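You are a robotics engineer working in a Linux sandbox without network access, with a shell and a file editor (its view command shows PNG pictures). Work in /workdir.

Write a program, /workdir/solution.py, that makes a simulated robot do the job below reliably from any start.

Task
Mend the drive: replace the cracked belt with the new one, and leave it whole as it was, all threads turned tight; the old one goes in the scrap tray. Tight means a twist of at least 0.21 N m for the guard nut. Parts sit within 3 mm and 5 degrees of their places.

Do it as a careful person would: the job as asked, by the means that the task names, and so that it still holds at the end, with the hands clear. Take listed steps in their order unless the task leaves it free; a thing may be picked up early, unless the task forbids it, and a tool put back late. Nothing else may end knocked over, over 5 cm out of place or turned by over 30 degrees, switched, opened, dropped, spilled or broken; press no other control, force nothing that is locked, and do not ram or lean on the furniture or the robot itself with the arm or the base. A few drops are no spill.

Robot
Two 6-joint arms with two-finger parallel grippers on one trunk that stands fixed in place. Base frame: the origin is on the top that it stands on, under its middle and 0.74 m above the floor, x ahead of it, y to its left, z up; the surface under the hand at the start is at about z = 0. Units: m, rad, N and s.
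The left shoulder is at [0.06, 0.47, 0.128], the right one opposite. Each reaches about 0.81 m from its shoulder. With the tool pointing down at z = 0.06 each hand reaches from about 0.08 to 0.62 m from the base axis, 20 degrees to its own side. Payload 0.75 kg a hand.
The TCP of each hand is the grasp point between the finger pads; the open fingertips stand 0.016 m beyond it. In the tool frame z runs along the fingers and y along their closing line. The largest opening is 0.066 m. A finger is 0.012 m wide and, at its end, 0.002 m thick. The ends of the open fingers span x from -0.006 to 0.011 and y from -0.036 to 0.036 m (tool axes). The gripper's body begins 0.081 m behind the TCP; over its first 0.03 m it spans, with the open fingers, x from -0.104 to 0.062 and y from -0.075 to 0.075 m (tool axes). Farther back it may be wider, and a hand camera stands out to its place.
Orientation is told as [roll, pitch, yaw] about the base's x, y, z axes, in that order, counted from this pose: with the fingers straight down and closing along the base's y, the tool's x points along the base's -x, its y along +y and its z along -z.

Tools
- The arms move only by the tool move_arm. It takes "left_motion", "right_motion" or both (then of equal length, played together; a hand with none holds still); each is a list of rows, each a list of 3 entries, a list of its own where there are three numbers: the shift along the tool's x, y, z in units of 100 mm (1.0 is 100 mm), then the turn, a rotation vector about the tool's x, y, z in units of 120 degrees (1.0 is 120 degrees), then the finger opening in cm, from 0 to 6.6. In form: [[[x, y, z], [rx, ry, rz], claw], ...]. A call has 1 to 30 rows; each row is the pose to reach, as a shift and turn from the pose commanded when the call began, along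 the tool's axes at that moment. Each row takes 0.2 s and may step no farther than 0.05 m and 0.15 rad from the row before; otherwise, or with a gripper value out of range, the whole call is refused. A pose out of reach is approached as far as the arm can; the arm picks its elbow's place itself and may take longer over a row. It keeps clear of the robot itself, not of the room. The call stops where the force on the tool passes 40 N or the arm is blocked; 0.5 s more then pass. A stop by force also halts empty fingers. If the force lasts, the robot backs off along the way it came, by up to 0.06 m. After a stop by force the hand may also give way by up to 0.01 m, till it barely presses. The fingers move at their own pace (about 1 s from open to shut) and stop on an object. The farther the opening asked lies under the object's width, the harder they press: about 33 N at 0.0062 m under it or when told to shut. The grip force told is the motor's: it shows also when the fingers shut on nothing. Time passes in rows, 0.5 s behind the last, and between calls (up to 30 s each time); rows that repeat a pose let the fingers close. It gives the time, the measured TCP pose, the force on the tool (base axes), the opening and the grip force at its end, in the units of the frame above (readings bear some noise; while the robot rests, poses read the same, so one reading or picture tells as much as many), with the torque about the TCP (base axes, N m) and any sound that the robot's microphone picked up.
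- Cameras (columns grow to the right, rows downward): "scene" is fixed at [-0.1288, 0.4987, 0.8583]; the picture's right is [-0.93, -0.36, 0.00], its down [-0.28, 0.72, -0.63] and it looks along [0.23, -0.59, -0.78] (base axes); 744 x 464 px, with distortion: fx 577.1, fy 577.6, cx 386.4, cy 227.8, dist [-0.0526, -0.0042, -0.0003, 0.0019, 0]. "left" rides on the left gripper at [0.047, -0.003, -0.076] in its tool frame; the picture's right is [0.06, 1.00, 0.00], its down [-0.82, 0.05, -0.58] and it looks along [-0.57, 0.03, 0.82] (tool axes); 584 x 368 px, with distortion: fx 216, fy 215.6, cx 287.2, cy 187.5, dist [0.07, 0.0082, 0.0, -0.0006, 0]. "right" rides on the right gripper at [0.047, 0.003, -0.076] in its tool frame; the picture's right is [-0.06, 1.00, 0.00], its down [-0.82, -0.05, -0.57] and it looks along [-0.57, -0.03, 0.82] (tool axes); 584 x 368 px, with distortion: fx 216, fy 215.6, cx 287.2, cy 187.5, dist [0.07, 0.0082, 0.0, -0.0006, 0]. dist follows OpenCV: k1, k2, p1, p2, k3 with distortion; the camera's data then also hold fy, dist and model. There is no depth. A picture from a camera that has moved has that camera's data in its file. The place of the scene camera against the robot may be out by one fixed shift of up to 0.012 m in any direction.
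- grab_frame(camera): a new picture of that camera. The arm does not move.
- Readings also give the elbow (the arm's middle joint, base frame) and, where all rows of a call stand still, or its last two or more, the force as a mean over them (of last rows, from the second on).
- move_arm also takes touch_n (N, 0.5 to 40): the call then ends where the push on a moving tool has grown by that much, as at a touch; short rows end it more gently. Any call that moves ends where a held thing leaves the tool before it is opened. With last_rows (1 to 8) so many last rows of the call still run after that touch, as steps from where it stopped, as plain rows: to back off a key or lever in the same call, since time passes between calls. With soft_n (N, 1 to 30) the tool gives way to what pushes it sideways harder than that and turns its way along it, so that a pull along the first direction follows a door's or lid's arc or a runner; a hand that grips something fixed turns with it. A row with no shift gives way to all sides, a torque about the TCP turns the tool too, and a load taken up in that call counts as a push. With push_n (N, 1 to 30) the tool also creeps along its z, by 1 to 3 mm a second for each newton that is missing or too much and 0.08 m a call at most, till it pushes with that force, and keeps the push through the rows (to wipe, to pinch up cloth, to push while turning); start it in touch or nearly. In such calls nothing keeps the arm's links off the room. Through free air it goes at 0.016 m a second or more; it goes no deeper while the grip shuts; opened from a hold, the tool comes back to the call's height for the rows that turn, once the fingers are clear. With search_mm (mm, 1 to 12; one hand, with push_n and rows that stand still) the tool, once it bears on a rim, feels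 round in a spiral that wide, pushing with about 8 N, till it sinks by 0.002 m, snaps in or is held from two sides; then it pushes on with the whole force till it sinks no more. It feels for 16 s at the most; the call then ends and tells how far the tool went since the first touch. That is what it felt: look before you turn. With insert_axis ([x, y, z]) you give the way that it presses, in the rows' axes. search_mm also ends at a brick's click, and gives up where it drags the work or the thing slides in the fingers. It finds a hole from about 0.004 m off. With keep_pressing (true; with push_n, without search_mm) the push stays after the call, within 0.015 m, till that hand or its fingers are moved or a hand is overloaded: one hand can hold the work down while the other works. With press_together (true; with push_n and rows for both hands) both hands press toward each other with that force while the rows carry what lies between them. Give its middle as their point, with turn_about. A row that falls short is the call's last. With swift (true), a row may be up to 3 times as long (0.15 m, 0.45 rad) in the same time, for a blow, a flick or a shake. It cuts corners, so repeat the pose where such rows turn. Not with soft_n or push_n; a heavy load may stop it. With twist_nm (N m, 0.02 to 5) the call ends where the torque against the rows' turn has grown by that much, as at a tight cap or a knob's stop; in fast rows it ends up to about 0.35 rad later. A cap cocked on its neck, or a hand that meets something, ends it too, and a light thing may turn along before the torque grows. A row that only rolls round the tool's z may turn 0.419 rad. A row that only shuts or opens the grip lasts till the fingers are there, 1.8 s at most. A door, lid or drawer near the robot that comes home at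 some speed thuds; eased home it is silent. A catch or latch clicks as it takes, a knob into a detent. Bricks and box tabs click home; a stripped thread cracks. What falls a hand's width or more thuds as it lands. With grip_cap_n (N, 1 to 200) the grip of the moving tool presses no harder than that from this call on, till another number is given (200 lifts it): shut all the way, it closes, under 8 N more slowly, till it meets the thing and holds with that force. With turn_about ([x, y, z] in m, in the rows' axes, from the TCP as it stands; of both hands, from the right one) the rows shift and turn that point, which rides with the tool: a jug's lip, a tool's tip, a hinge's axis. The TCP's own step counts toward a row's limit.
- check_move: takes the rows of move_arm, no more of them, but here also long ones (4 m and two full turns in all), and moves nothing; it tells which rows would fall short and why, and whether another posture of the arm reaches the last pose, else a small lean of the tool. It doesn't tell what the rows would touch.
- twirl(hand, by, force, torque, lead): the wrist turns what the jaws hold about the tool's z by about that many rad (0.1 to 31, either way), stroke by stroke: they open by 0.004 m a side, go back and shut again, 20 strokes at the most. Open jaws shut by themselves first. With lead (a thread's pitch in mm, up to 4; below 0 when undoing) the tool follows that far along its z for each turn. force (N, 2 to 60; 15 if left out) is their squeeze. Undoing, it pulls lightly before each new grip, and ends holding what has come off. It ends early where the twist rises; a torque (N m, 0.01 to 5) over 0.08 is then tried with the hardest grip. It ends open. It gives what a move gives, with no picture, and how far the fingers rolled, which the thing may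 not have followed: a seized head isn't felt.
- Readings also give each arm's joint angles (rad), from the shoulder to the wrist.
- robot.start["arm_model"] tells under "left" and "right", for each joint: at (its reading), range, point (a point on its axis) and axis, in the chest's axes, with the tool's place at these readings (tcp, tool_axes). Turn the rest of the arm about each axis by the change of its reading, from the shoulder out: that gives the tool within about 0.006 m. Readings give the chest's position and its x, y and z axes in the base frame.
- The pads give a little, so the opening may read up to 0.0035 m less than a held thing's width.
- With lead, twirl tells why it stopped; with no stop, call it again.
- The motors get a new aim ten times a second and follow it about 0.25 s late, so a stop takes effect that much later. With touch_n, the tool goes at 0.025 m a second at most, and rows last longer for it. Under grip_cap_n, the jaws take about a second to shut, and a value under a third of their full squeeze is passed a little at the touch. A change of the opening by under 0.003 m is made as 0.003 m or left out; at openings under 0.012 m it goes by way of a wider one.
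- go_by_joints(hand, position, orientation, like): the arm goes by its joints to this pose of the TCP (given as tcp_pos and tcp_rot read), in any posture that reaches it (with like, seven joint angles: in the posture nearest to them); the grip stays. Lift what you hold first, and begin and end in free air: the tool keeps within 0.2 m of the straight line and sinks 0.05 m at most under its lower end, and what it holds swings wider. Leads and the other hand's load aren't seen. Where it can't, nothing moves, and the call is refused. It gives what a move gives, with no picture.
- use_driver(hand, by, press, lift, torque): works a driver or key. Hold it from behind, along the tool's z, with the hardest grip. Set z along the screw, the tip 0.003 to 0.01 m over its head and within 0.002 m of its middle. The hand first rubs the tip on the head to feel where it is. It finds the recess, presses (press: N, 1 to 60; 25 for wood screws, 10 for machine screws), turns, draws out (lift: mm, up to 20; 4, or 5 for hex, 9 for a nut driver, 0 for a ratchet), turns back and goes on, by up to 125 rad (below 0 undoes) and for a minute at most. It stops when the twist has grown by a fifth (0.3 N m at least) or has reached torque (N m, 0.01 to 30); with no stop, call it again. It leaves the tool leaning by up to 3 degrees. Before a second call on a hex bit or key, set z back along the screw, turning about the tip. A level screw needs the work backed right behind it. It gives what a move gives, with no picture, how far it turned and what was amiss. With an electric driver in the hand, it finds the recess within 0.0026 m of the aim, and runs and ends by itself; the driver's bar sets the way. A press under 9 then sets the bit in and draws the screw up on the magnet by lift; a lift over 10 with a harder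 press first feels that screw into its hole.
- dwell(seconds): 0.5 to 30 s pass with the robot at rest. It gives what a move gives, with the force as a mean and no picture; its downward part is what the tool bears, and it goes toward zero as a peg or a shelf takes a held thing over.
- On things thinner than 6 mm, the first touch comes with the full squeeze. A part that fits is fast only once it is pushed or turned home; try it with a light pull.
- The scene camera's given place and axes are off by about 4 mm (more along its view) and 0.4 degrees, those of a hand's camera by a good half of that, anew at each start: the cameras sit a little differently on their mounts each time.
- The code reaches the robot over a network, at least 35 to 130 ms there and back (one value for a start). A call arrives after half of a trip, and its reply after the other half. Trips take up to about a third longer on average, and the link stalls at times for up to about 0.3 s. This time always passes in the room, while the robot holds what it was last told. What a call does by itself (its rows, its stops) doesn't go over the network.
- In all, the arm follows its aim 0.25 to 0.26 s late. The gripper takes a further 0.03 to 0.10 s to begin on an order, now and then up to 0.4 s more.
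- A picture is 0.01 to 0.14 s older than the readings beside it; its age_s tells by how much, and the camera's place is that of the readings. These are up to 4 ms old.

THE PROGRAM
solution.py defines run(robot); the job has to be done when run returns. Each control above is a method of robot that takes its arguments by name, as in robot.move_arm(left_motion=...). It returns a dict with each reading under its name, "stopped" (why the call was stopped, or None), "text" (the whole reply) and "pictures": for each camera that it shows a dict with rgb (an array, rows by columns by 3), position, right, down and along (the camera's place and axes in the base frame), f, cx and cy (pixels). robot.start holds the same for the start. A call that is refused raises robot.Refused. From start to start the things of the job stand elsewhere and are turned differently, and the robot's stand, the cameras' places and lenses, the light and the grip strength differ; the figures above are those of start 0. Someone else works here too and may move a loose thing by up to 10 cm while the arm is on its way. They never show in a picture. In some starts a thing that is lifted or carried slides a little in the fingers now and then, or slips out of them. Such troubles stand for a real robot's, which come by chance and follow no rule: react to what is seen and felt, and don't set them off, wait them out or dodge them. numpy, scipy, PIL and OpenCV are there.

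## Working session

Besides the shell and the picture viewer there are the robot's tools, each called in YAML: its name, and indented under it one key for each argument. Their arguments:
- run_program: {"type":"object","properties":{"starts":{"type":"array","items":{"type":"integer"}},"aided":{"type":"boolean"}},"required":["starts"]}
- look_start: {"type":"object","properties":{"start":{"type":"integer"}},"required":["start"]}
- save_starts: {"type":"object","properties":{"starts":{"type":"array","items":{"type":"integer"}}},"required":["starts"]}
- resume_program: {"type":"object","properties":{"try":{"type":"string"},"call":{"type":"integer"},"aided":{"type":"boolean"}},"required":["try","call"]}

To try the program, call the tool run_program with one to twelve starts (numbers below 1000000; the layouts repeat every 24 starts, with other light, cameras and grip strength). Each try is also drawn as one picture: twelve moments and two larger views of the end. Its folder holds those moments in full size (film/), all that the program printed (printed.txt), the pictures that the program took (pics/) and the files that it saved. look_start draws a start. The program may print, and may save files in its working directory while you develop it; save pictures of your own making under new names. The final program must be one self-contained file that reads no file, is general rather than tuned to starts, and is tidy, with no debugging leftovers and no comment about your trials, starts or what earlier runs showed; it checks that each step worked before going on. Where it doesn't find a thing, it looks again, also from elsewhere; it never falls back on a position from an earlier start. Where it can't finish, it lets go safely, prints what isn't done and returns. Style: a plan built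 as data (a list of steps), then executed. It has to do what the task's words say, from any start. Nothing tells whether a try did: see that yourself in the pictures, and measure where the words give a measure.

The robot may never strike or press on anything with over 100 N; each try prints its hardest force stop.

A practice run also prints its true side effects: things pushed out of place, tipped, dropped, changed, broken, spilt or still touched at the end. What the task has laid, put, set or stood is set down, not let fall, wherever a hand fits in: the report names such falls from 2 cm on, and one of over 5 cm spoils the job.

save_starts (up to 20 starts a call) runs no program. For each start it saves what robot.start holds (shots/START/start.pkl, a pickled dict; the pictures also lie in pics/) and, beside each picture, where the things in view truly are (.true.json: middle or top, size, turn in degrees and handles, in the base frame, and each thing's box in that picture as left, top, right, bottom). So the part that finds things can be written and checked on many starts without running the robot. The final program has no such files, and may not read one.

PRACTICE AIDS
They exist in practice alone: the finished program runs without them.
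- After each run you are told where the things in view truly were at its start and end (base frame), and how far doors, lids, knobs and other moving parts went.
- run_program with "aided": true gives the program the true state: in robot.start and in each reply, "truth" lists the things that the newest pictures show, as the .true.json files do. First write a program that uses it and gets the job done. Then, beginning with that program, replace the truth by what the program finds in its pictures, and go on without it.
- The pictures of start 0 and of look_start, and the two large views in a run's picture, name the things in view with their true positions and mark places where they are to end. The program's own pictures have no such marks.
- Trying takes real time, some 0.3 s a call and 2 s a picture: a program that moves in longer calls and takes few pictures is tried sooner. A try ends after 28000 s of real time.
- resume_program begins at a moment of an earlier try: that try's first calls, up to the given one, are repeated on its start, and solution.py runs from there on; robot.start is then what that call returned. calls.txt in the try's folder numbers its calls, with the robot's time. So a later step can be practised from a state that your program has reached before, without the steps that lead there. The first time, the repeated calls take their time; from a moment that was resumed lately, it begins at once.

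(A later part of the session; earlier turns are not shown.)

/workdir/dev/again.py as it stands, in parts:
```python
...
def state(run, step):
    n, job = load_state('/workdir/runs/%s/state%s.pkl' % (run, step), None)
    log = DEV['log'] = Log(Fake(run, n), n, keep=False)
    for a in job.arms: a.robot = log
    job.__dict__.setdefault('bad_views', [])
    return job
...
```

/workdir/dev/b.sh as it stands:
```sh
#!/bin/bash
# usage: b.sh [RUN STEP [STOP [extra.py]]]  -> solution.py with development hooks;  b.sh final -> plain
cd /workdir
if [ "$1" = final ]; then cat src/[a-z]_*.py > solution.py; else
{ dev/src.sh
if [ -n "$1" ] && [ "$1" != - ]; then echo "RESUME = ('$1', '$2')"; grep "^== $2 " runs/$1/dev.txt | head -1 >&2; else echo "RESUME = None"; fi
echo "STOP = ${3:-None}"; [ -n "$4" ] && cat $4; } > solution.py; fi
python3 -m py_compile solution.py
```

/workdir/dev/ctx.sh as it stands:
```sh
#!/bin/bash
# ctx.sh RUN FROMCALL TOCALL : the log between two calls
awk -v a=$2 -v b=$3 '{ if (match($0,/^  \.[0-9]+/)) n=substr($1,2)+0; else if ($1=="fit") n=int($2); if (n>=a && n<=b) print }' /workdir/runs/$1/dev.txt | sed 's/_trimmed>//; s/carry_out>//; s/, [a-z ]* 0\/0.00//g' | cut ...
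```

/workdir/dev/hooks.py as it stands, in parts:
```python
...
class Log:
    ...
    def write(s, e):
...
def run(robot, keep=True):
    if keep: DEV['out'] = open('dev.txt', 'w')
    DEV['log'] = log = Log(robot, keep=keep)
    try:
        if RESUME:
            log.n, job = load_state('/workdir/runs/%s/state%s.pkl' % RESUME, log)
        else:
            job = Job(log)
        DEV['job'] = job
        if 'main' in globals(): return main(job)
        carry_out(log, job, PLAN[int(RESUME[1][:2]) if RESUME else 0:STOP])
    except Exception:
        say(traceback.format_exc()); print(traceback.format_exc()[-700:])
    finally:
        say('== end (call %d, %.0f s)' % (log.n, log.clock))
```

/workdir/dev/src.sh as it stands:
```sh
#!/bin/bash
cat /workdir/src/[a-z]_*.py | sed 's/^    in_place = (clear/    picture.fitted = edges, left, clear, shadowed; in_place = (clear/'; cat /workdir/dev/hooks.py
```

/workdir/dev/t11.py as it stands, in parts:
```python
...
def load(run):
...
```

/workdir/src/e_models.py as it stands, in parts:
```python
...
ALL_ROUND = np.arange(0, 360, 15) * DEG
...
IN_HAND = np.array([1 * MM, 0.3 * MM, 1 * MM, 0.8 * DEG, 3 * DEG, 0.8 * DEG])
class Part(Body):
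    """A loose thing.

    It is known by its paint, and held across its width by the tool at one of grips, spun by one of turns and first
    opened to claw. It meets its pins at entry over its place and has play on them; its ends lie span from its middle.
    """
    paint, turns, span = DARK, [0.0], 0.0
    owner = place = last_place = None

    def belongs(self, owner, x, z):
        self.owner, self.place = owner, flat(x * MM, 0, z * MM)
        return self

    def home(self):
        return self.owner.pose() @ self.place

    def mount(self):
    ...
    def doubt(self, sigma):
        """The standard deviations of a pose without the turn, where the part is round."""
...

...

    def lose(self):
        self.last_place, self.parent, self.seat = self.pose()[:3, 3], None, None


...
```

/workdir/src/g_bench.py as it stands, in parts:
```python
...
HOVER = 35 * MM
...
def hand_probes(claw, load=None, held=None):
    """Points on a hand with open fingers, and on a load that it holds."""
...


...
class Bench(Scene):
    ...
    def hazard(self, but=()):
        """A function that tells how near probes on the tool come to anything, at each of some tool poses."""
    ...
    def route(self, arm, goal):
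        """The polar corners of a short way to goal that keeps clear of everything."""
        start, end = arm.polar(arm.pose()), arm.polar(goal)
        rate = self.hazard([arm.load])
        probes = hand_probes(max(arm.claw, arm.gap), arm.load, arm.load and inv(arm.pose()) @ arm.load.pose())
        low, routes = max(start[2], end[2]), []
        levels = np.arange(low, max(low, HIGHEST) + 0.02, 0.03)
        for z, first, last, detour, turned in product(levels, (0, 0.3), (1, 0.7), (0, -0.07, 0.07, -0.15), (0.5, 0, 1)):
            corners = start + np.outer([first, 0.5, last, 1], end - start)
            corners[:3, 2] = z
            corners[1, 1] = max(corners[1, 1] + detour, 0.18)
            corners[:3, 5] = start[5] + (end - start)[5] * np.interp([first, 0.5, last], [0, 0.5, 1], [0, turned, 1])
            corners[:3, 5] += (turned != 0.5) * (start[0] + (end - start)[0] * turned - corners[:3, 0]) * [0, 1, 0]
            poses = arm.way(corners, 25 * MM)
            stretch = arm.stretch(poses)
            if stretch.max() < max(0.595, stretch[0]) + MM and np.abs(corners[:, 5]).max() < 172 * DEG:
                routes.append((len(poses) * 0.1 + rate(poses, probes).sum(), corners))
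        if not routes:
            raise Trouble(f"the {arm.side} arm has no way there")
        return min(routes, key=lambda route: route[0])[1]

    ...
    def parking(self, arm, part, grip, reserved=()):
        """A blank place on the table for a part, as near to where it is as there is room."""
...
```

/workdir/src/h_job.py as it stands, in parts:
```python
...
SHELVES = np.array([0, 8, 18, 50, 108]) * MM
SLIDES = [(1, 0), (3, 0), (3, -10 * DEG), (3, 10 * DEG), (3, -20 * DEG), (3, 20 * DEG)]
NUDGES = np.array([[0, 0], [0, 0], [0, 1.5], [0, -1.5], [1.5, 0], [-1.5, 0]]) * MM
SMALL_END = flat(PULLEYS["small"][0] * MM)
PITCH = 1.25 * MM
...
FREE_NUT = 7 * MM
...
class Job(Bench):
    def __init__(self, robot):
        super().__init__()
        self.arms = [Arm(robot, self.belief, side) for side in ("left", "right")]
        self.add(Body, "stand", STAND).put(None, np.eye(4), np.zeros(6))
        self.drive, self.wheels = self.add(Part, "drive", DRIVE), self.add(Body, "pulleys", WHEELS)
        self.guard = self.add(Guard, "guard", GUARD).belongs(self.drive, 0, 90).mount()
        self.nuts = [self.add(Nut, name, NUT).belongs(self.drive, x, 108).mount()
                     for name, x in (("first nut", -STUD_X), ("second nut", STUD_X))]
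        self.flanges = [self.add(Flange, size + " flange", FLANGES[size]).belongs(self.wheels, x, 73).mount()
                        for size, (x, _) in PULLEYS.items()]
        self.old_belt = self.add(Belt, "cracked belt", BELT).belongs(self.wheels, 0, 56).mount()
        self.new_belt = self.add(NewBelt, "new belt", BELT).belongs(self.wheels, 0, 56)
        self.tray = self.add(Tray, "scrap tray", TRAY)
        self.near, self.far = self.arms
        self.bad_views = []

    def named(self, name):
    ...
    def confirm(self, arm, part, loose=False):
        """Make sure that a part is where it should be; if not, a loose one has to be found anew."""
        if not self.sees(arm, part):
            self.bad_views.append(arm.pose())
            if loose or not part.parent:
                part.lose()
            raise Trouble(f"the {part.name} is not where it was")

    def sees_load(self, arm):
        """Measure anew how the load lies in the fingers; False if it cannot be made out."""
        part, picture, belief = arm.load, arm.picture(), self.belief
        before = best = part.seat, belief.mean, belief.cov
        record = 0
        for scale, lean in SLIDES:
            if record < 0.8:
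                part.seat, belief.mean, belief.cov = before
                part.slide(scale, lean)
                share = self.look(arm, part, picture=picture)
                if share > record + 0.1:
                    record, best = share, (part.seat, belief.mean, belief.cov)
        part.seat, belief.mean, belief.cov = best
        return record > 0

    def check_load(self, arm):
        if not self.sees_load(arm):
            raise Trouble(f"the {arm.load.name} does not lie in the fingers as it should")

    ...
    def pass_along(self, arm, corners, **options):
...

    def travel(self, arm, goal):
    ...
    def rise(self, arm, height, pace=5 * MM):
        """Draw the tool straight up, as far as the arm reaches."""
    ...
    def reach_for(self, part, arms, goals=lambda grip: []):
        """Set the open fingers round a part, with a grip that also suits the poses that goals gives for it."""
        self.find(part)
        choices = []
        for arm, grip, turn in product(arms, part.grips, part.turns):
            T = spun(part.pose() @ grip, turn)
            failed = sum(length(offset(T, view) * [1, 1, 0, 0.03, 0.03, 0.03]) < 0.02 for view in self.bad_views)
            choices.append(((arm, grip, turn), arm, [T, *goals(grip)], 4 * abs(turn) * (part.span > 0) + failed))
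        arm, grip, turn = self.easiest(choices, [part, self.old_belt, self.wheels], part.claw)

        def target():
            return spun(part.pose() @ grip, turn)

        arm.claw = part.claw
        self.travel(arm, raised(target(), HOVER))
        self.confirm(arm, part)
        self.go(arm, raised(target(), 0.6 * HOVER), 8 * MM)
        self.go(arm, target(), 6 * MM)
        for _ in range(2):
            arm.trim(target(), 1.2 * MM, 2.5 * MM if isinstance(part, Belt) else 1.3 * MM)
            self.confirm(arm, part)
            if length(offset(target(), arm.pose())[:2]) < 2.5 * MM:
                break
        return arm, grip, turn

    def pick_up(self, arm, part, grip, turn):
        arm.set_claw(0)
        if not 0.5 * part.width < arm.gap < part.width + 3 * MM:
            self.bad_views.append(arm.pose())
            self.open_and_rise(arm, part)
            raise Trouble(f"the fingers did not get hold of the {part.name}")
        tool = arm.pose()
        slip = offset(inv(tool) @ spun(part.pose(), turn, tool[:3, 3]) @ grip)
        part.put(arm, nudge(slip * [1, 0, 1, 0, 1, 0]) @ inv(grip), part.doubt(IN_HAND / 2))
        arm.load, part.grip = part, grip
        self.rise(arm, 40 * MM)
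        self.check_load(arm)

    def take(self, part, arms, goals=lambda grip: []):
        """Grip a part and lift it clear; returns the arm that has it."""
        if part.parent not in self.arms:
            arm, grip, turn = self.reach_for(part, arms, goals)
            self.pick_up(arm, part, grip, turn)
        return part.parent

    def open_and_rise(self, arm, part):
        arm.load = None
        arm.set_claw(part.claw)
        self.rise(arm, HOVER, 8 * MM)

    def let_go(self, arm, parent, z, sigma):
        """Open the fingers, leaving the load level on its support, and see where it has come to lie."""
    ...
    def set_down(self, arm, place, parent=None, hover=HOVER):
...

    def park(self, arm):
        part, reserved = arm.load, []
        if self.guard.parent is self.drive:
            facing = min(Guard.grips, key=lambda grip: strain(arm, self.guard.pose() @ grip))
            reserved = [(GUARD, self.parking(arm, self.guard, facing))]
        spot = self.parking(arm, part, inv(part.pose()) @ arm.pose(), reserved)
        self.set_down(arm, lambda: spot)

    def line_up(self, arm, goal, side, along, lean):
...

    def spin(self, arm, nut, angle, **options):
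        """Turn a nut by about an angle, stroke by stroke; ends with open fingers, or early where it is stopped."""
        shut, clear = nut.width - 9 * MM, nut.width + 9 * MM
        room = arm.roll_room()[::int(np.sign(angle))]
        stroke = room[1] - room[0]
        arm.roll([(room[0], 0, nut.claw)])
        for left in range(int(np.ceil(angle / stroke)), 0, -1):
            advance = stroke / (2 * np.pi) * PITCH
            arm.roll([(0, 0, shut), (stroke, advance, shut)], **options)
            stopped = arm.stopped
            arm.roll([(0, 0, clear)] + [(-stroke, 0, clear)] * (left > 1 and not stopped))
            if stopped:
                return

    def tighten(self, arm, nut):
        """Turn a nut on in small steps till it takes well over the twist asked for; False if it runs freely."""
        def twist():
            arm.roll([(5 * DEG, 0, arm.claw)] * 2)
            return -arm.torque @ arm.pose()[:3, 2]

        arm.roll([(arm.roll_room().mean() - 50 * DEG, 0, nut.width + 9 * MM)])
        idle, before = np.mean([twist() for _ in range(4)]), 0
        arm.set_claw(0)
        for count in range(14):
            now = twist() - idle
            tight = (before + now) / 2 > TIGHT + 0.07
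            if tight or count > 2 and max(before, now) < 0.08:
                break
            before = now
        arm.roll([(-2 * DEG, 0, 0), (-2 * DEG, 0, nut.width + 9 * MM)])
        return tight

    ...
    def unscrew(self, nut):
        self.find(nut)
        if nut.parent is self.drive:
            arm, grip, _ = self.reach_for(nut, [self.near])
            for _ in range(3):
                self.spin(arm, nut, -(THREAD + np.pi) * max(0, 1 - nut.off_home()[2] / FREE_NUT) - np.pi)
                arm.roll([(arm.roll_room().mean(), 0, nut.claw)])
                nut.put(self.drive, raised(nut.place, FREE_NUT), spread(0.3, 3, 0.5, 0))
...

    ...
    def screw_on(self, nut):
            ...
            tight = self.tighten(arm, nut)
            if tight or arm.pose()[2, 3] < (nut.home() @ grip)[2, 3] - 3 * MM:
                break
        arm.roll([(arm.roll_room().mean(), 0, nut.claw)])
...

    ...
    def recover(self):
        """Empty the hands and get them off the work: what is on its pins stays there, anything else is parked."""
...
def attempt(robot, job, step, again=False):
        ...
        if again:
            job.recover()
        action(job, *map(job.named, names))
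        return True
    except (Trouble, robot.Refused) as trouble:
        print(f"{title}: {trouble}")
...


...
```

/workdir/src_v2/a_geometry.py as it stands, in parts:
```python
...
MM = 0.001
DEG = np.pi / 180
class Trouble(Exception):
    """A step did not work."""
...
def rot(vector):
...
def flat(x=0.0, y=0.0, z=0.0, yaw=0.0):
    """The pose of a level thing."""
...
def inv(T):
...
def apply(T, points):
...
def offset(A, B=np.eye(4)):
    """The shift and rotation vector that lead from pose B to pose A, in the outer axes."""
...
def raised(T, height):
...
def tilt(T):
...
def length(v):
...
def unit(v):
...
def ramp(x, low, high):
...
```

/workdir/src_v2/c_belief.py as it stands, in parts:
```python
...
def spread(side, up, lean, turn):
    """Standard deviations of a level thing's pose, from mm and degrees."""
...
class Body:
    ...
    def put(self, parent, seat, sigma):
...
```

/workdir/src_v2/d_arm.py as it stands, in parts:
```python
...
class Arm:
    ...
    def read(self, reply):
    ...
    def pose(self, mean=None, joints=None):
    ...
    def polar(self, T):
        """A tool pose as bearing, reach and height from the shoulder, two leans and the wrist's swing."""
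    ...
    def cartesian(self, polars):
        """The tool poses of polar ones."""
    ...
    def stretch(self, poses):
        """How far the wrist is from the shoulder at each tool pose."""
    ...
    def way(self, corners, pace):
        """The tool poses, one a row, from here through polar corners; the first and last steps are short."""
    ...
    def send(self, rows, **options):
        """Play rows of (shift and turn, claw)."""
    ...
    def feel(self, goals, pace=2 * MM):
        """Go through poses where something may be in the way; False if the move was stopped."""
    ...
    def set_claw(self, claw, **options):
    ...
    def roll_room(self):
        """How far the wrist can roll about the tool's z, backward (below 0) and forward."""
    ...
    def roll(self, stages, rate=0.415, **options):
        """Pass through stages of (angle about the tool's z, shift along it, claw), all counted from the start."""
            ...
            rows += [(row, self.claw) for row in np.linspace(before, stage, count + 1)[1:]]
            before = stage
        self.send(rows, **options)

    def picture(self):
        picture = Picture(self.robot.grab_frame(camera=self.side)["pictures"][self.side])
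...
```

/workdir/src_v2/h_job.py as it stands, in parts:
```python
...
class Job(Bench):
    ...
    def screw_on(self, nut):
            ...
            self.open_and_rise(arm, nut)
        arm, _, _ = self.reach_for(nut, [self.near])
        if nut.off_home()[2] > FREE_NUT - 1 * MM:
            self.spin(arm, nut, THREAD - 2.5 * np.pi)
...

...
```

```bash
cd /workdir; cp -r src src_v3; python3 - <<'E'
import re
def sub(path, a, b, n=1):
    s = open(path).read()
    assert s.count(a) == n, (path, a, s.count(a))
    open(path, 'w').write(s.replace(a, b))
G, H, D, E = 'src/g_bench.py', 'src/h_job.py', 'src/d_arm.py', 'src/e_models.py'
# 1 route
sub(G, """            poses = arm.way(corners, 25 * MM)
""", """            corners[:3, 1] -= 1.4 * np.maximum(arm.stretch(arm.cartesian(corners[:3])) - 0.594, 0)
            poses = arm.way(corners, 25 * MM)
""")
# 2 vary grips
sub(H, "        self.bad_views = []\n", "        self.tried_grips = []\n")
sub(H, """            self.bad_views.append(arm.pose())
            if loose""", "            if loose")
sub(H, """            self.bad_views.append(arm.pose())
            self.open_and_rise""", "            self.open_and_rise")
sub(H, """            failed = sum(length(offset(T, view) * [1, 1, 0, 0.03, 0.03, 0.03]) < 0.02 for view in self.bad_views)
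""", """            failed = sum(length(offset(T, tried) * [1, 1, 0, 0.03, 0.03, 0.03]) < 0.02 for tried in self.tried_grips)
""")
sub(H, """        arm.claw = part.claw
        self.travel(arm, raised(target(), HOVER))
""", """        self.tried_grips.append(target())
        arm.claw = part.claw
        self.travel(arm, raised(target(), HOVER))
""")
sub(H, """            job.recover()
        action""", """            job.recover()
        else:
            job.tried_grips.clear()
        action""")
# 3 spin height
sub(D, """            before = stage
        self.send(rows, **options)
""", """            before = stage
        self.slack, self.owed = np.zeros(6), np.zeros(6)
        self.send(rows, **options)
""")
sub(H, """    def spin(self, arm, nut, angle, **options):
""", """    def wind_back(self, arm, nut, angle):
        \"\"\"Roll the open fingers round a nut, and back to a height that suits all of its thread.\"\"\"
        too_high = arm.pose()[2, 3] - (nut.home() @ nut.grips[0])[2, 3] - 0.4 * FREE_NUT
        arm.roll([(angle, 0.8 * too_high, arm.claw)])

    def spin(self, arm, nut, angle, **options):
""")
sub(H, """        arm.roll([(room[0], 0, nut.claw)])
        for left in range(int(np.ceil(angle / stroke)), 0, -1):
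            advance = stroke / (2 * np.pi) * PITCH
            arm.roll([(0, 0, shut), (stroke, advance, shut)], **options)
            stopped = arm.stopped
            arm.roll([(0, 0, clear)] + [(-stroke, 0, clear)] * (left > 1 and not stopped))
""", """        for count in range(int(np.ceil(angle / stroke))):
            self.wind_back(arm, nut, -stroke if count else room[0])
            arm.roll([(0, 0, shut), (stroke, stroke / (2 * np.pi) * PITCH, shut)], **options)
            stopped = arm.stopped
            arm.set_claw(clear)
""")
sub(H, """        arm.roll([(arm.roll_room().mean() - 50 * DEG, 0, nut.width + 9 * MM)])
""", """        self.wind_back(arm, nut, arm.roll_room().mean() - 50 * DEG)
""")
sub(H, """            if tight or arm.pose()[2, 3] < (nut.home() @ grip)[2, 3] - 3 * MM:
""", """            if tight:
""")
sub(H, """        arm, grip, _ = self.reach_for(nut, [self.near])
        if off_thread:""", """        arm, _, _ = self.reach_for(nut, [self.near])
        if off_thread:""")
# 4 belt
sub(H, """SLIDES = [(1, 0), (3, 0), (3, -10 * DEG), (3, 10 * DEG), (3, -20 * DEG), (3, 20 * DEG)]
""", """SLIDES = [(1, 0), (3, 0)] + [(3, sign * lean * DEG) for lean in (10, 20, 35, 50, 65, 80) for sign in (-1, 1)]
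""")
sub(E, """    def lose(self):
""", """    def hangs_askew(self):
        return tilt(inv(self.parent.pose()) @ self.pose() @ self.grip) > 22 * DEG

    def lose(self):
""")
sub(E, "    owner = place = last_place = None\n", "    owner = place = last_place = grip = None\n")
sub(H, """        if not self.sees_load(arm):
            raise""", """        if not self.sees_load(arm) or arm.load.hangs_askew():
            raise""")
sub(H, """        tool = arm.pose()
        slip =""", """        tool, loose = arm.pose(), part.parent is None
        slip =""")
sub(H, """        arm.load, part.grip = part, grip
        self.rise(arm, 40 * MM)
        self.check_load(arm)
""", """        arm.load, part.grip = part, grip
        if loose:
            self.draw_clear(arm)
        self.rise(arm, 40 * MM)
        self.check_load(arm)

    def draw_clear(self, arm):
        \"\"\"Move a load away from anything that is so close that it could catch there as it rises.\"\"\"
        lifted = raised(arm.pose(), 6 * MM)
        goals = np.array([flat(*15 * MM * rot([0, 0, angle])[:2, 0]) @ lifted for angle in ALL_ROUND] + [lifted])
        hazards = self.hazard([arm.load])(goals, hand_probes(arm.gap, arm.load, inv(arm.pose()) @ arm.load.pose()))
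        best = np.argmin(hazards + 100 * ramp(arm.stretch(goals), 0.595, 0.6))
        if hazards[best] < hazards[-1] - 0.7:
            self.pass_along(arm, [arm.polar(lifted), arm.polar(goals[best])], pace=4 * MM)
""")
sub(H, """    def park(self, arm):
""", """    def lay_flat(self, arm, place):
        \"\"\"Stand a load that hangs askew on its low end, and lower the hand round that end.\"\"\"
        part, upright = arm.load, place @ arm.load.grip
        hanging = apply(upright @ inv(arm.pose()) @ part.pose(), part.shape.probes)
        low = hanging[:, 2].argmin()
        end = apply(place, part.shape.probes[low]) * [1, 1, 0]
        spokes = upright[:3, 3] - np.linspace(hanging[low], end, 8)
        arc = [pose(end + length(spokes[-1]) * spoke, upright[:3, :3]) for spoke in unit(spokes)]
        self.travel(arm, raised(arc[0], HOVER))
        if not arm.feel(arc, 3 * MM):
            raise Trouble(f"the {part.name} does not lie down")
        part.put(arm, inv(part.grip), part.doubt(IN_HAND))
        self.let_go(arm, None, 0, spread(6, 0, 0, 5))

    def park(self, arm):
""")
sub(H, """        spot = self.parking(arm, part, inv(part.pose()) @ arm.pose(), reserved)
        self.set_down(arm, lambda: spot)
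""", """        if part.hangs_askew():
            self.lay_flat(arm, self.parking(arm, part, part.grip, reserved))
        else:
            spot = self.parking(arm, part, inv(part.pose()) @ arm.pose(), reserved)
            self.set_down(arm, lambda: spot)
""")
E
sed -i "s/setdefault('bad_views'/setdefault('tried_grips'/" dev/again.py
sed -i "s/^        DEV\['job'\] = job/        DEV['job'] = job; job.__dict__.setdefault('tried_grips', [])/" dev/hooks.py
cat src/b_picture.py | sed -n 1,120p
```

```text
# ---------------------------------------------------------------- pictures

YELLOW, DARK, LIGHT, METAL, RED, GREEN = range(6)


def paints(colour):
    """How much white-balanced colours look like each paint, from 0 to 1."""
    r, g, b = colour[..., 0], colour[..., 1], colour[..., 2]
    top = np.maximum(np.maximum(r, g), b) + 0.02
    spread = top - 0.02 - np.minimum(np.minimum(r, g), b)
    yellow = ramp((np.minimum(r, g) - b) / top, 0.2, 0.42) * ramp(top, 0.33, 0.5)
    red = ramp((r - np.maximum(g, b)) / top, 0.25, 0.45) * ramp(top, 0.1, 0.2)
    green = ramp((g - np.maximum(r, b)) / top, 0.15, 0.33) * ramp(top, 0.1, 0.2)
    blue = ramp((b - r) / top, 0.2, 0.4) * ramp(top, 0.15, 0.3)
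    black = ramp(top, 0.58, 0.42) * ramp(spread, 0.4, 0.25) * (1 - red)
    light = ramp((r + g + b) / 3, 0.3, 0.5) * ramp(spread / top, 0.45, 0.25)
    return np.stack([yellow, np.maximum(np.maximum(blue, black), green), light, light, red, green], -1)


class Picture:
    """A white-balanced picture with its lens, its camera's pose and the pixels that the fingers hide."""

    def __init__(self, data):
        self.rgb = np.asarray(data["rgb"])
        self.height, self.width = self.rgb.shape[:2]
        u, _, v = np.linalg.svd(np.transpose([data["right"], data["down"], data["along"]]))
        self.camera = pose(data["position"], u @ v)
        self.lens = np.array([[data["f"], 0, data["cx"]], [0, data.get("fy", data["f"]), data["cy"]], [0, 0, 1]])
        self.distortion = np.array(data.get("dist", [0] * 5), float)
        image = cv2.GaussianBlur(self.rgb.astype(np.float32), (0, 0), 0.6)
        pixels = image.reshape(-1, 3)[::7]
        floor = pixels.min(1)
        self.image = image / np.median(pixels[floor >= np.percentile(floor, 88)], 0)
        self.hidden = np.zeros((self.height, self.width), np.float32)

    def project(self, points, camera=None):
        local = apply(inv(self.camera if camera is None else camera), points)
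        depth = np.maximum(local[..., 2], 1e-4)
        x, y = local[..., 0] / depth, local[..., 1] / depth
        r = np.minimum(x * x + y * y, 3.0)
        k1, k2, p1, p2, k3 = self.distortion
        gain = 1 + r * (k1 + r * (k2 + r * k3))
        bent = np.stack([x * gain + 2 * p1 * x * y + p2 * (r + 2 * x * x),
                         y * gain + p1 * (r + 2 * y * y) + 2 * p2 * x * y], -1)
        return bent * self.lens.diagonal()[:2] + self.lens[:2, 2]

    def rays(self, pixels):
        pixels = np.asarray(pixels, float).reshape(-1, 1, 2)
        xy = cv2.undistortPointsIter(pixels, self.lens, self.distortion, None, None, (3, 20, 1e-7))[:, 0]
        return unit(np.c_[xy, np.ones(len(xy))] @ self.camera[:3, :3].T)

    def on_plane(self, pixels, z):
        rays = self.rays(pixels)
        return self.camera[:3, 3] + rays * (z - self.camera[2, 3]) / rays[:, 2:]

    def sample(self, pixels, image=None, outside=0):
        pixels = pixels.astype(np.float32)
        return cv2.remap(self.image if image is None else image, pixels[..., 0], pixels[..., 1],
                         cv2.INTER_CUBIC if image is None else cv2.INTER_LINEAR, borderValue=outside)

    def shows(self, pixels):
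        return self.sample(pixels.reshape(-1, 1, 2), self.hidden, 1).reshape(pixels.shape[:-1]) < 0.01

    def slopes(self, points, normals):
        """Pixels along the normals for each small shift and turn of the points, in the camera's axes."""
        local, origin = apply(inv(self.camera), points), np.eye(4)
        moved = self.project(local + 1e-5 * np.eye(3)[:, None], origin) - self.project(local, origin)
        by_shift = (moved * normals).sum(-1).T / 1e-5
        return np.c_[by_shift, np.cross(local, by_shift)]

    def find_edges(self, pixels, normals, paint, reach):
        """How far along each normal the paint really ends (sought within reach), how clearly, and where it is
        lost in shadow.
        """
        reach = np.broadcast_to(reach, len(pixels))[:, None]
        span = np.arange(-np.ceil(reach.max()) - 3, np.ceil(reach.max()) + 3.1, 0.5)
        lines = pixels[:, None] + span[:, None] * normals[:, None]
        colour, row = self.sample(lines), np.arange(len(pixels))
        painted = paints(colour)[row, :, paint]
        inside, outside = painted[:, 2:-10], painted[:, 10:-2] * (paint != METAL)[:, None]
        grey = colour.mean(-1) + 0.02
        outside *= 1 - 0.5 * (paint == DARK)[:, None] * ramp(grey[:, 10:-2] / grey[:, 2:-10], 1.4, 2.2)
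        shown = self.sample(lines, self.hidden, 1) < 0.5
        contrast = length(colour[:, 7:-5] - colour[:, 5:-7])
        away = np.abs(span[6:-6]) / reach
        score = np.minimum(contrast, 0.3) * inside * (1 - outside) * (1 - 0.4 * away ** 2)
        score += 0.05 * contrast * (inside > 0.5) * (outside < 0.5)
        score *= shown[:, 2:-10] * shown[:, 10:-2] * (away <= 1)
        best = score.argmax(1) + 6
        change = unit(colour[row, best + 4] - colour[row, best - 4])
        steep = np.maximum(((colour[:, 2:] - colour[:, :-2]) * change[:, None]).sum(-1), 0)
        for _ in range(2):
            near = np.clip(best[:, None] + np.arange(-3, 4), 1, len(span) - 2)
            peak = np.take_along_axis(steep, near - 1, 1)
            best = near[row, peak.argmax(1)]
        peak = np.maximum(peak - 0.5 * peak.max(1, keepdims=True), 0)
        shadowed = (paint == DARK) & (painted[:, np.abs(span) < 3.1].min(1) > 0.5)
        return (peak * span[near]).sum(1) / (peak.sum(1) + 1e-9), ramp(score.max(1), 0.02, 0.08), shadowed

    def best_shift(self, pixels, normals, paint, reach):
        """The shift in pixels that lays a whole outline best on the picture."""
        pad = reach + 12
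        painted = np.where(self.hidden[..., None] > 0, np.nan, paints(self.image))
        painted = np.pad(painted, ((pad, pad), (pad, pad), (0, 0)), constant_values=np.nan)
        du, dv = np.meshgrid(*[np.arange(-reach, reach + 1, 2)] * 2)
        few = slice(None, None, 1 + len(pixels) // 250)

        def paint_at(distance):
            u, v = ((pixels + distance * normals)[few].round().astype(int) + pad).T
            return painted[v[:, None, None] + dv, u[:, None, None] + du, paint[few, None, None]]

        score = sum(np.nan_to_num(paint_at(-d) - paint_at(d), nan=0.2).mean(0) for d in (3, 7)) / 2
        best = (score - 0.1 * (du ** 2 + dv ** 2) / reach ** 2).argmax()
        return np.array([du.flat[best], dv.flat[best]])


# ---------------------------------------------------------------- shapes

def box(x, y, z, paint, bevel=0.0, traced=True):
```

```bash
cd /workdir; python3 - <<'E'
def sub(path, a, b, n=1):
    s = open(path).read()
    assert s.count(a) == n, (path, a, s.count(a))
    open(path, 'w').write(s.replace(a, b))
H = 'src/h_job.py'
sub(H, """SLIDES = [(1, 0), (3, 0)] + [(3, sign * lean * DEG) for lean in (10, 20, 35, 50, 65, 80) for sign in (-1, 1)]
""", """SLIDES = [(1, 0)] + [(3, lean * DEG) for lean in (0, -10, 10, -20, 20)]
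LONG_PART_SLIDES = SLIDES + [(3, lean * DEG) for lean in (-35, 35, -50, 50, -65, 65, -80, 80)]
""")
sub(H, "        for scale, lean in SLIDES:\n", "        for scale, lean in LONG_PART_SLIDES if part.span else SLIDES:\n")
E
dev/b.sh 023_start21 08t 9
```

```text
== 08t taken (call 232)
```

resume_program:
  try: "023_start21"
  call: 232
  aided: true

```text
start 21: the program ran to its end; ended at 584 s after 58 calls; force stops 0; side effects: none; picture: runs/024_start21/film.png
truly, at the start (base frame, m): large toothed pulley middle [0.18, -0.152, 0.063], turned 90.0 degrees; small toothed pulley middle [0.18, -0.04, 0.063], turned 90.0 degrees; new belt middle [0.287, 0.05, 0.008], turned 58.0 degrees; belt guard middle [0.18, -0.1, 0.11], turned 90.0 degrees; large pulley flange middle [0.18, -0.152, 0.082], turned 90.0 degrees; guard nut middle [0.18, -0.212, 0.117], turned 90.0 degrees; small pulley flange middle [0.18, -0.04, 0.082], turned 90.0 degrees; guard nut middle [0.18, 0.012, 0.117], turned 90.0 degrees; cracked belt middle [0.18, -0.101, 0.064], turned 90.0 degrees; scrap tray middle [0.105, 0.22, 0.023], turned 90.0 degrees
truly, at the end (base frame, m): large toothed pulley middle [0.18, -0.152, 0.063], turned 114.0 degrees; small toothed pulley middle [0.18, -0.04, 0.063], turned 85.0 degrees; new belt middle [0.18, -0.101, 0.064], turned 90.0 degrees; belt guard middle [0.303, -0.175, 0.02], turned 90.0 degrees; large pulley flange middle [0.286, -0.373, 0.009], turned 37.0 degrees; guard nut middle [0.215, -0.326, 0.009], turned -156.0 degrees; small pulley flange middle [0.064, -0.157, 0.009], turned 88.0 degrees; guard nut middle [0.041, -0.231, 0.009], turned -88.0 degrees; cracked belt middle [0.118, 0.222, 0.016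], turned 90.0 degrees; scrap tray top [0.105, 0.22, 0.008], turned -90.0 degrees; scrap tray middle [0.105, 0.22, 0.023], turned 90.0 degrees; leaflet middle [-0.21, -0.127, 0.133], turned 92.0 degrees
fit the new belt: the new belt does not lie in the fingers as it should
The belt is replaced and the drive is whole again.
```

```bash
cd /workdir; dev/ctx.sh 024_start21 232 262 190 | grep -v "    fit"; dev/b.sh 023_start21 08 9
```

```text
  .233 498s fit_belt>travel r rows 11 [ 223.4 -101.   147.7] F [16.6, 18.8, 13.4] Tz 0.25 gap 4.7 
    look 0.00 arm [0. 0. 0. 0. 0. 0.] new belt err[ 4.2 -3.5 -0.1] -16.3 tilt 57/7.7 off[ 11.8 -15.4  72.6  -4.5  -6.2   1. ]
    look 0.96 arm [-0.2 -0.   0.1 -0.   0.1 -0. ] new belt err[3.8 0.3 0.6] -2.6 tilt 57/56.8 off[ 20.5 -15.   77.4  -9.  -56.1   5.3]
!! TROUBLE fit the new belt the new belt does not lie in the fingers as it should
== recover (call 234)
  .235 500s recover>relax l rows 2 [315.7 466.1 306.8] F [-0.4, -0.1, 0.1] Tz -0.04 gap 20.1 
  .236 501s recover>set_claw l rows 1 [315.9 466.1 306.8] F [1.4, 0.1, 2.4] Tz 0.0 gap 30.1 
  .237 502s recover>relax r rows 2 [ 221.4 -101.8  149.3] F [9.7, 9.3, 10.4] Tz 0.24 gap 4.7 
  .238 503s recover>relax r rows 2 [ 221.6 -100.7  148.4] F [8.3, 8.3, 9.4] Tz 0.28 gap 4.3 
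  .239 504s recover>relax r rows 2 [222.2 -99.4 147.7] F [8.0, 6.9, 6.1] Tz 0.22 gap 4.0 
  .240 507s _recovered>recover r rows 9 [ 213.7 -103.8  165.1] F [0.0, -0.7, -3.2] Tz -0.03 gap 2.2 
  .241 509s _recovered>recover r rows 6 [223.7 -96.8 176. ] F [0.7, 1.8, -1.0] Tz -0.02 gap 2.2 
  .242 516s lay_flat>travel r rows 19 [ 272.3 -496.6  112.3] F [4.1, -0.7, 0.5] Tz 0.03 gap 2.2 
  .243 521s park>lay_flat r rows 20 [ 270.7 -482.3   67.9] F [0.5, -1.4, 11.4] Tz -0.12 gap 2.5 
  .244 526s park>lay_flat r rows 20 [ 261.  -459.8   22.6] F [-0.4, -8.7, 19.4] Tz -0.26 gap 2.2 
  .245 527s let_go>relax r rows 2 [ 260.9 -459.7   22.6] F [-1.6, -4.6, 6.2] Tz -0.18 gap 2.2 
  .246 528s let_go>relax r rows 2 [ 259.  -459.5   22.9] F [1.4, -0.7, 1.3] Tz -0.12 gap 2.2 
  .247 529s open_and_rise>set_claw r rows 1 [ 258.9 -459.    23. ] F [-1.0, 0.0, -0.3] Tz -0.04 gap 20.1 
  .248 531s let_go>open_and_rise r rows 7 [ 257.  -458.    55.6] F [0.0, 0.5, -4.2] Tz -0.04 gap 20.1 
    look 1.00 arm [-0.1 -0.3 -1.   0.1 -0.1  0.1] new belt err[ 6.6 -1.  -0.5] 0.7 tilt 0/0.0
== 08 fit the new belt (call 249, 531 s)
  .250 535s reach_for>travel r rows 5 [ 257.1 -462.3   54.5] F [3.6, -0.3, -0.6] Tz -0.04 gap 20.1 
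    look 1.00 arm [-0.2 -0.1 -0.8  0.  -0.  -0. ] new belt err[ 6.6 -0.7 -0.5] 0.7 tilt 0/0.0
  .252 537s take>reach_for r rows 3 [ 256.8 -461.6   40.5] F [1.5, -0.6, 3.7] Tz 0.01 gap 20.1 
  .253 539s take>reach_for r rows 6 [ 257.3 -461.8   21.4] F [1.1, 1.0, 2.7] Tz 0.0 gap 20.1 
    trim True [ 0.  -0.1  1.7 -0.1 -0.1 -0. ] -> [ 0.  -0.1  1.7 -0.1 -0.1 -0. ]
    look 1.00 arm [ 0.2 -0.  -0.7  0.1 -0.  -0. ] new belt err[ 6.4 -0.7 -0.5] 0.7 tilt 0/0.0
  .255 540s pick_up>set_claw r rows 1 [ 257. -462.   21.] F [1.3, 1.4, 7.8] Tz 0.02 gap 2.2 
  .256 544s take>pick_up r rows 11 [ 256.8 -462.    60.5] F [-0.3, -0.5, -3.3] Tz 0.01 gap 2.2 
    look 1.00 arm [-0.  -0.1 -0.1 -0.1 -0.   0. ] new belt err[ 6.3 -0.8  0.7] 0.6 tilt 0/0.6
  .258 550s fit_belt>travel r rows 19 [ 212.8 -116.7  109.8] F [1.6, 0.5, 2.4] Tz 0.02 gap 2.2 
    look 1.00 arm [-0.3  0.  -0.   0.   0.1 -0. ] new belt err[ 3.4 -1.5  1.3] 0.2 tilt 1/1.2 off[-3.  -2.  33.7 -0.8  1.  -0.2]
  .260 552s fit_belt>line_up r rows 3 [ 213.6 -105.5  103.8] F [-2.2, -5.6, -0.7] Tz 0.02 gap 2.2 
  .261 553s trim r rows 2 [ 212.  -103.8  105.3] F [-2.2, -5.4, -1.5] Tz 0.01 gap 2.2 
    trim True [ 2.1 -1.3 -3.8 -0.8 -0.3 -0.3] -> [ 0.4  0.5 -2.3 -0.7 -0.4  0. ]
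    look 1.00 arm [-0.  0.  0.  0.  0.  0.] new belt err[ 3.  -1.2  1.7] 0.4 tilt 8/7.8 off[ 7.4 -0.7 28.1 -0.7  7.8 -0. ]== 08 fit the new belt (call 222, 472 s)
```

resume_program:
  try: "023_start21"
  call: 222
  aided: true

```text
start 21: the program ran to its end; ended at 544 s after 52 calls; force stops 0; side effects: none; picture: runs/025_start21/film.png
truly, at the start (base frame, m): large toothed pulley middle [0.18, -0.152, 0.063], turned 90.0 degrees; small toothed pulley middle [0.18, -0.04, 0.063], turned 90.0 degrees; new belt middle [0.287, 0.05, 0.008], turned 58.0 degrees; belt guard middle [0.18, -0.1, 0.11], turned 90.0 degrees; large pulley flange middle [0.18, -0.152, 0.082], turned 90.0 degrees; guard nut middle [0.18, -0.212, 0.117], turned 90.0 degrees; small pulley flange middle [0.18, -0.04, 0.082], turned 90.0 degrees; guard nut middle [0.18, 0.012, 0.117], turned 90.0 degrees; cracked belt middle [0.18, -0.101, 0.064], turned 90.0 degrees; scrap tray middle [0.105, 0.22, 0.023], turned 90.0 degrees
truly, at the end (base frame, m): large toothed pulley middle [0.18, -0.152, 0.063], turned 88.0 degrees; small toothed pulley middle [0.18, -0.04, 0.063], turned 92.0 degrees; new belt middle [0.181, -0.102, 0.064], turned 90.0 degrees; belt guard middle [0.303, -0.175, 0.02], turned 90.0 degrees; large pulley flange middle [0.286, -0.373, 0.009], turned 37.0 degrees; guard nut middle [0.215, -0.326, 0.009], turned -156.0 degrees; small pulley flange middle [0.064, -0.157, 0.009], turned 88.0 degrees; guard nut middle [0.041, -0.231, 0.009], turned -88.0 degrees; cracked belt middle [0.118, 0.222, 0.016], turned 90.0 degrees; scrap tray top [0.105, 0.22, 0.008], turned -90.0 degrees; scrap tray middle [0.105, 0.22, 0.023], turned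 90.0 degrees; leaflet middle [-0.21, -0.127, 0.133], turned 92.0 degrees
The belt is replaced and the drive is whole again.
```

```bash
cd /workdir; dev/ctx.sh 025_start21 222 244 190 | grep -v "    fit"; dev/b.sh - 0
```

```text
  .223 478s reach_for>travel l rows 21 [315.2 465.8 305.9] F [-3.1, -0.5, -3.5] Tz 0.04 gap 20.1 
  .224 485s reach_for>travel r rows 23 [316.   23.2  43.2] F [-3.8, -6.3, 0.4] Tz -0.02 gap 19.8 
    look 0.99 arm [ 0.7  0.3 -0.1  0.2 -0.2 -0.1] new belt err[ 3.5  1.4 -0.5] 0.1 tilt 0/0.0
  .226 486s take>reach_for r rows 3 [312.4  24.5  33.3] F [0.2, -1.3, 1.5] Tz -0.01 gap 19.8 
  .227 488s take>reach_for r rows 6 [311.8  23.8  16. ] F [-0.9, -0.4, 9.7] Tz -0.06 gap 19.8 
  .228 489s trim r rows 2 [311.8  23.9  16.1] F [-3.3, -4.8, 10.5] Tz -0.08 gap 19.8 
  .229 490s trim r rows 2 [312.8  24.7  16. ] F [-7.3, -11.3, 5.2] Tz -0.08 gap 19.8 
    trim True [-1.8 -1.3 -0.9 -0.4  0.2  0. ] -> [-0.8 -0.5 -0.9 -0.2  0.4 -0. ]
    look 0.96 arm [ 0.3  0.3  0.1 -0.1 -0.3  0. ] new belt err[ 3.3  1.2 -0.5] 0.1 tilt 0/0.0
  .231 492s pick_up>set_claw r rows 1 [316.2  23.6  16.2] F [-3.5, -6.4, 3.4] Tz 0.04 gap 2.2 
  .232 494s pick_up>draw_clear r rows 8 [328.   29.1  18.9] F [-4.0, -7.9, -1.1] Tz -0.01 gap 2.2 
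  .233 497s take>pick_up r rows 10 [326.2  29.7  55.6] F [-0.5, -0.3, -4.0] Tz 0.04 gap 2.2 
    look 0.96 arm [-0.   0.2  0.1  0.1  0.1 -0.1] new belt err[1.5 0.1 0.2] 0.1 tilt 1/1.6
== 08t taken (call 234)
  .235 502s fit_belt>travel r rows 11 [ 209.1 -113.9  111.6] F [2.1, 4.4, 1.5] Tz 0.04 gap 2.2 
    look 0.99 arm [-0.3 -0.  -0.1  0.   0.1 -0. ] new belt err[ 3.2 -1.8  1.3] 0.6 tilt 2/1.3 off[-2.2  0.1 39.8 -1.2 -0.5  0.1]
  .237 504s fit_belt>line_up r rows 5 [ 211.1 -103.3  105.8] F [-1.7, -6.1, -2.8] Tz -0.02 gap 2.2 
  .238 506s trim r rows 2 [ 209.4 -102.3  103.5] F [-1.7, -4.0, -1.5] Tz 0.02 gap 2.2 
  .239 506s trim r rows 2 [ 209.5 -102.1  103.5] F [-0.7, -1.8, 1.2] Tz -0.01 gap 2.2 
  .240 508s trim r rows 2 [ 209.6 -102.3  103. ] F [-2.6, -5.6, -2.5] Tz -0.04 gap 2.2 
  .241 509s trim r rows 2 [ 211.1 -102.6  103.1] F [-2.5, -2.9, -1.8] Tz 0.03 gap 2.2 
  .242 510s trim r rows 2 [ 211.2 -102.5  103.2] F [-0.6, -1.8, 0.7] Tz 0.03 gap 2.2 
  .243 511s trim r rows 2 [ 211.2 -102.4  103.2] F [-0.6, -2.1, 0.2] Tz 0.03 gap 2.2 
  .244 512s trim r rows 2 [ 211.2 -102.2  103.2] F [-0.4, 1.2, 1.2] Tz 0.06 gap 2.2 
```

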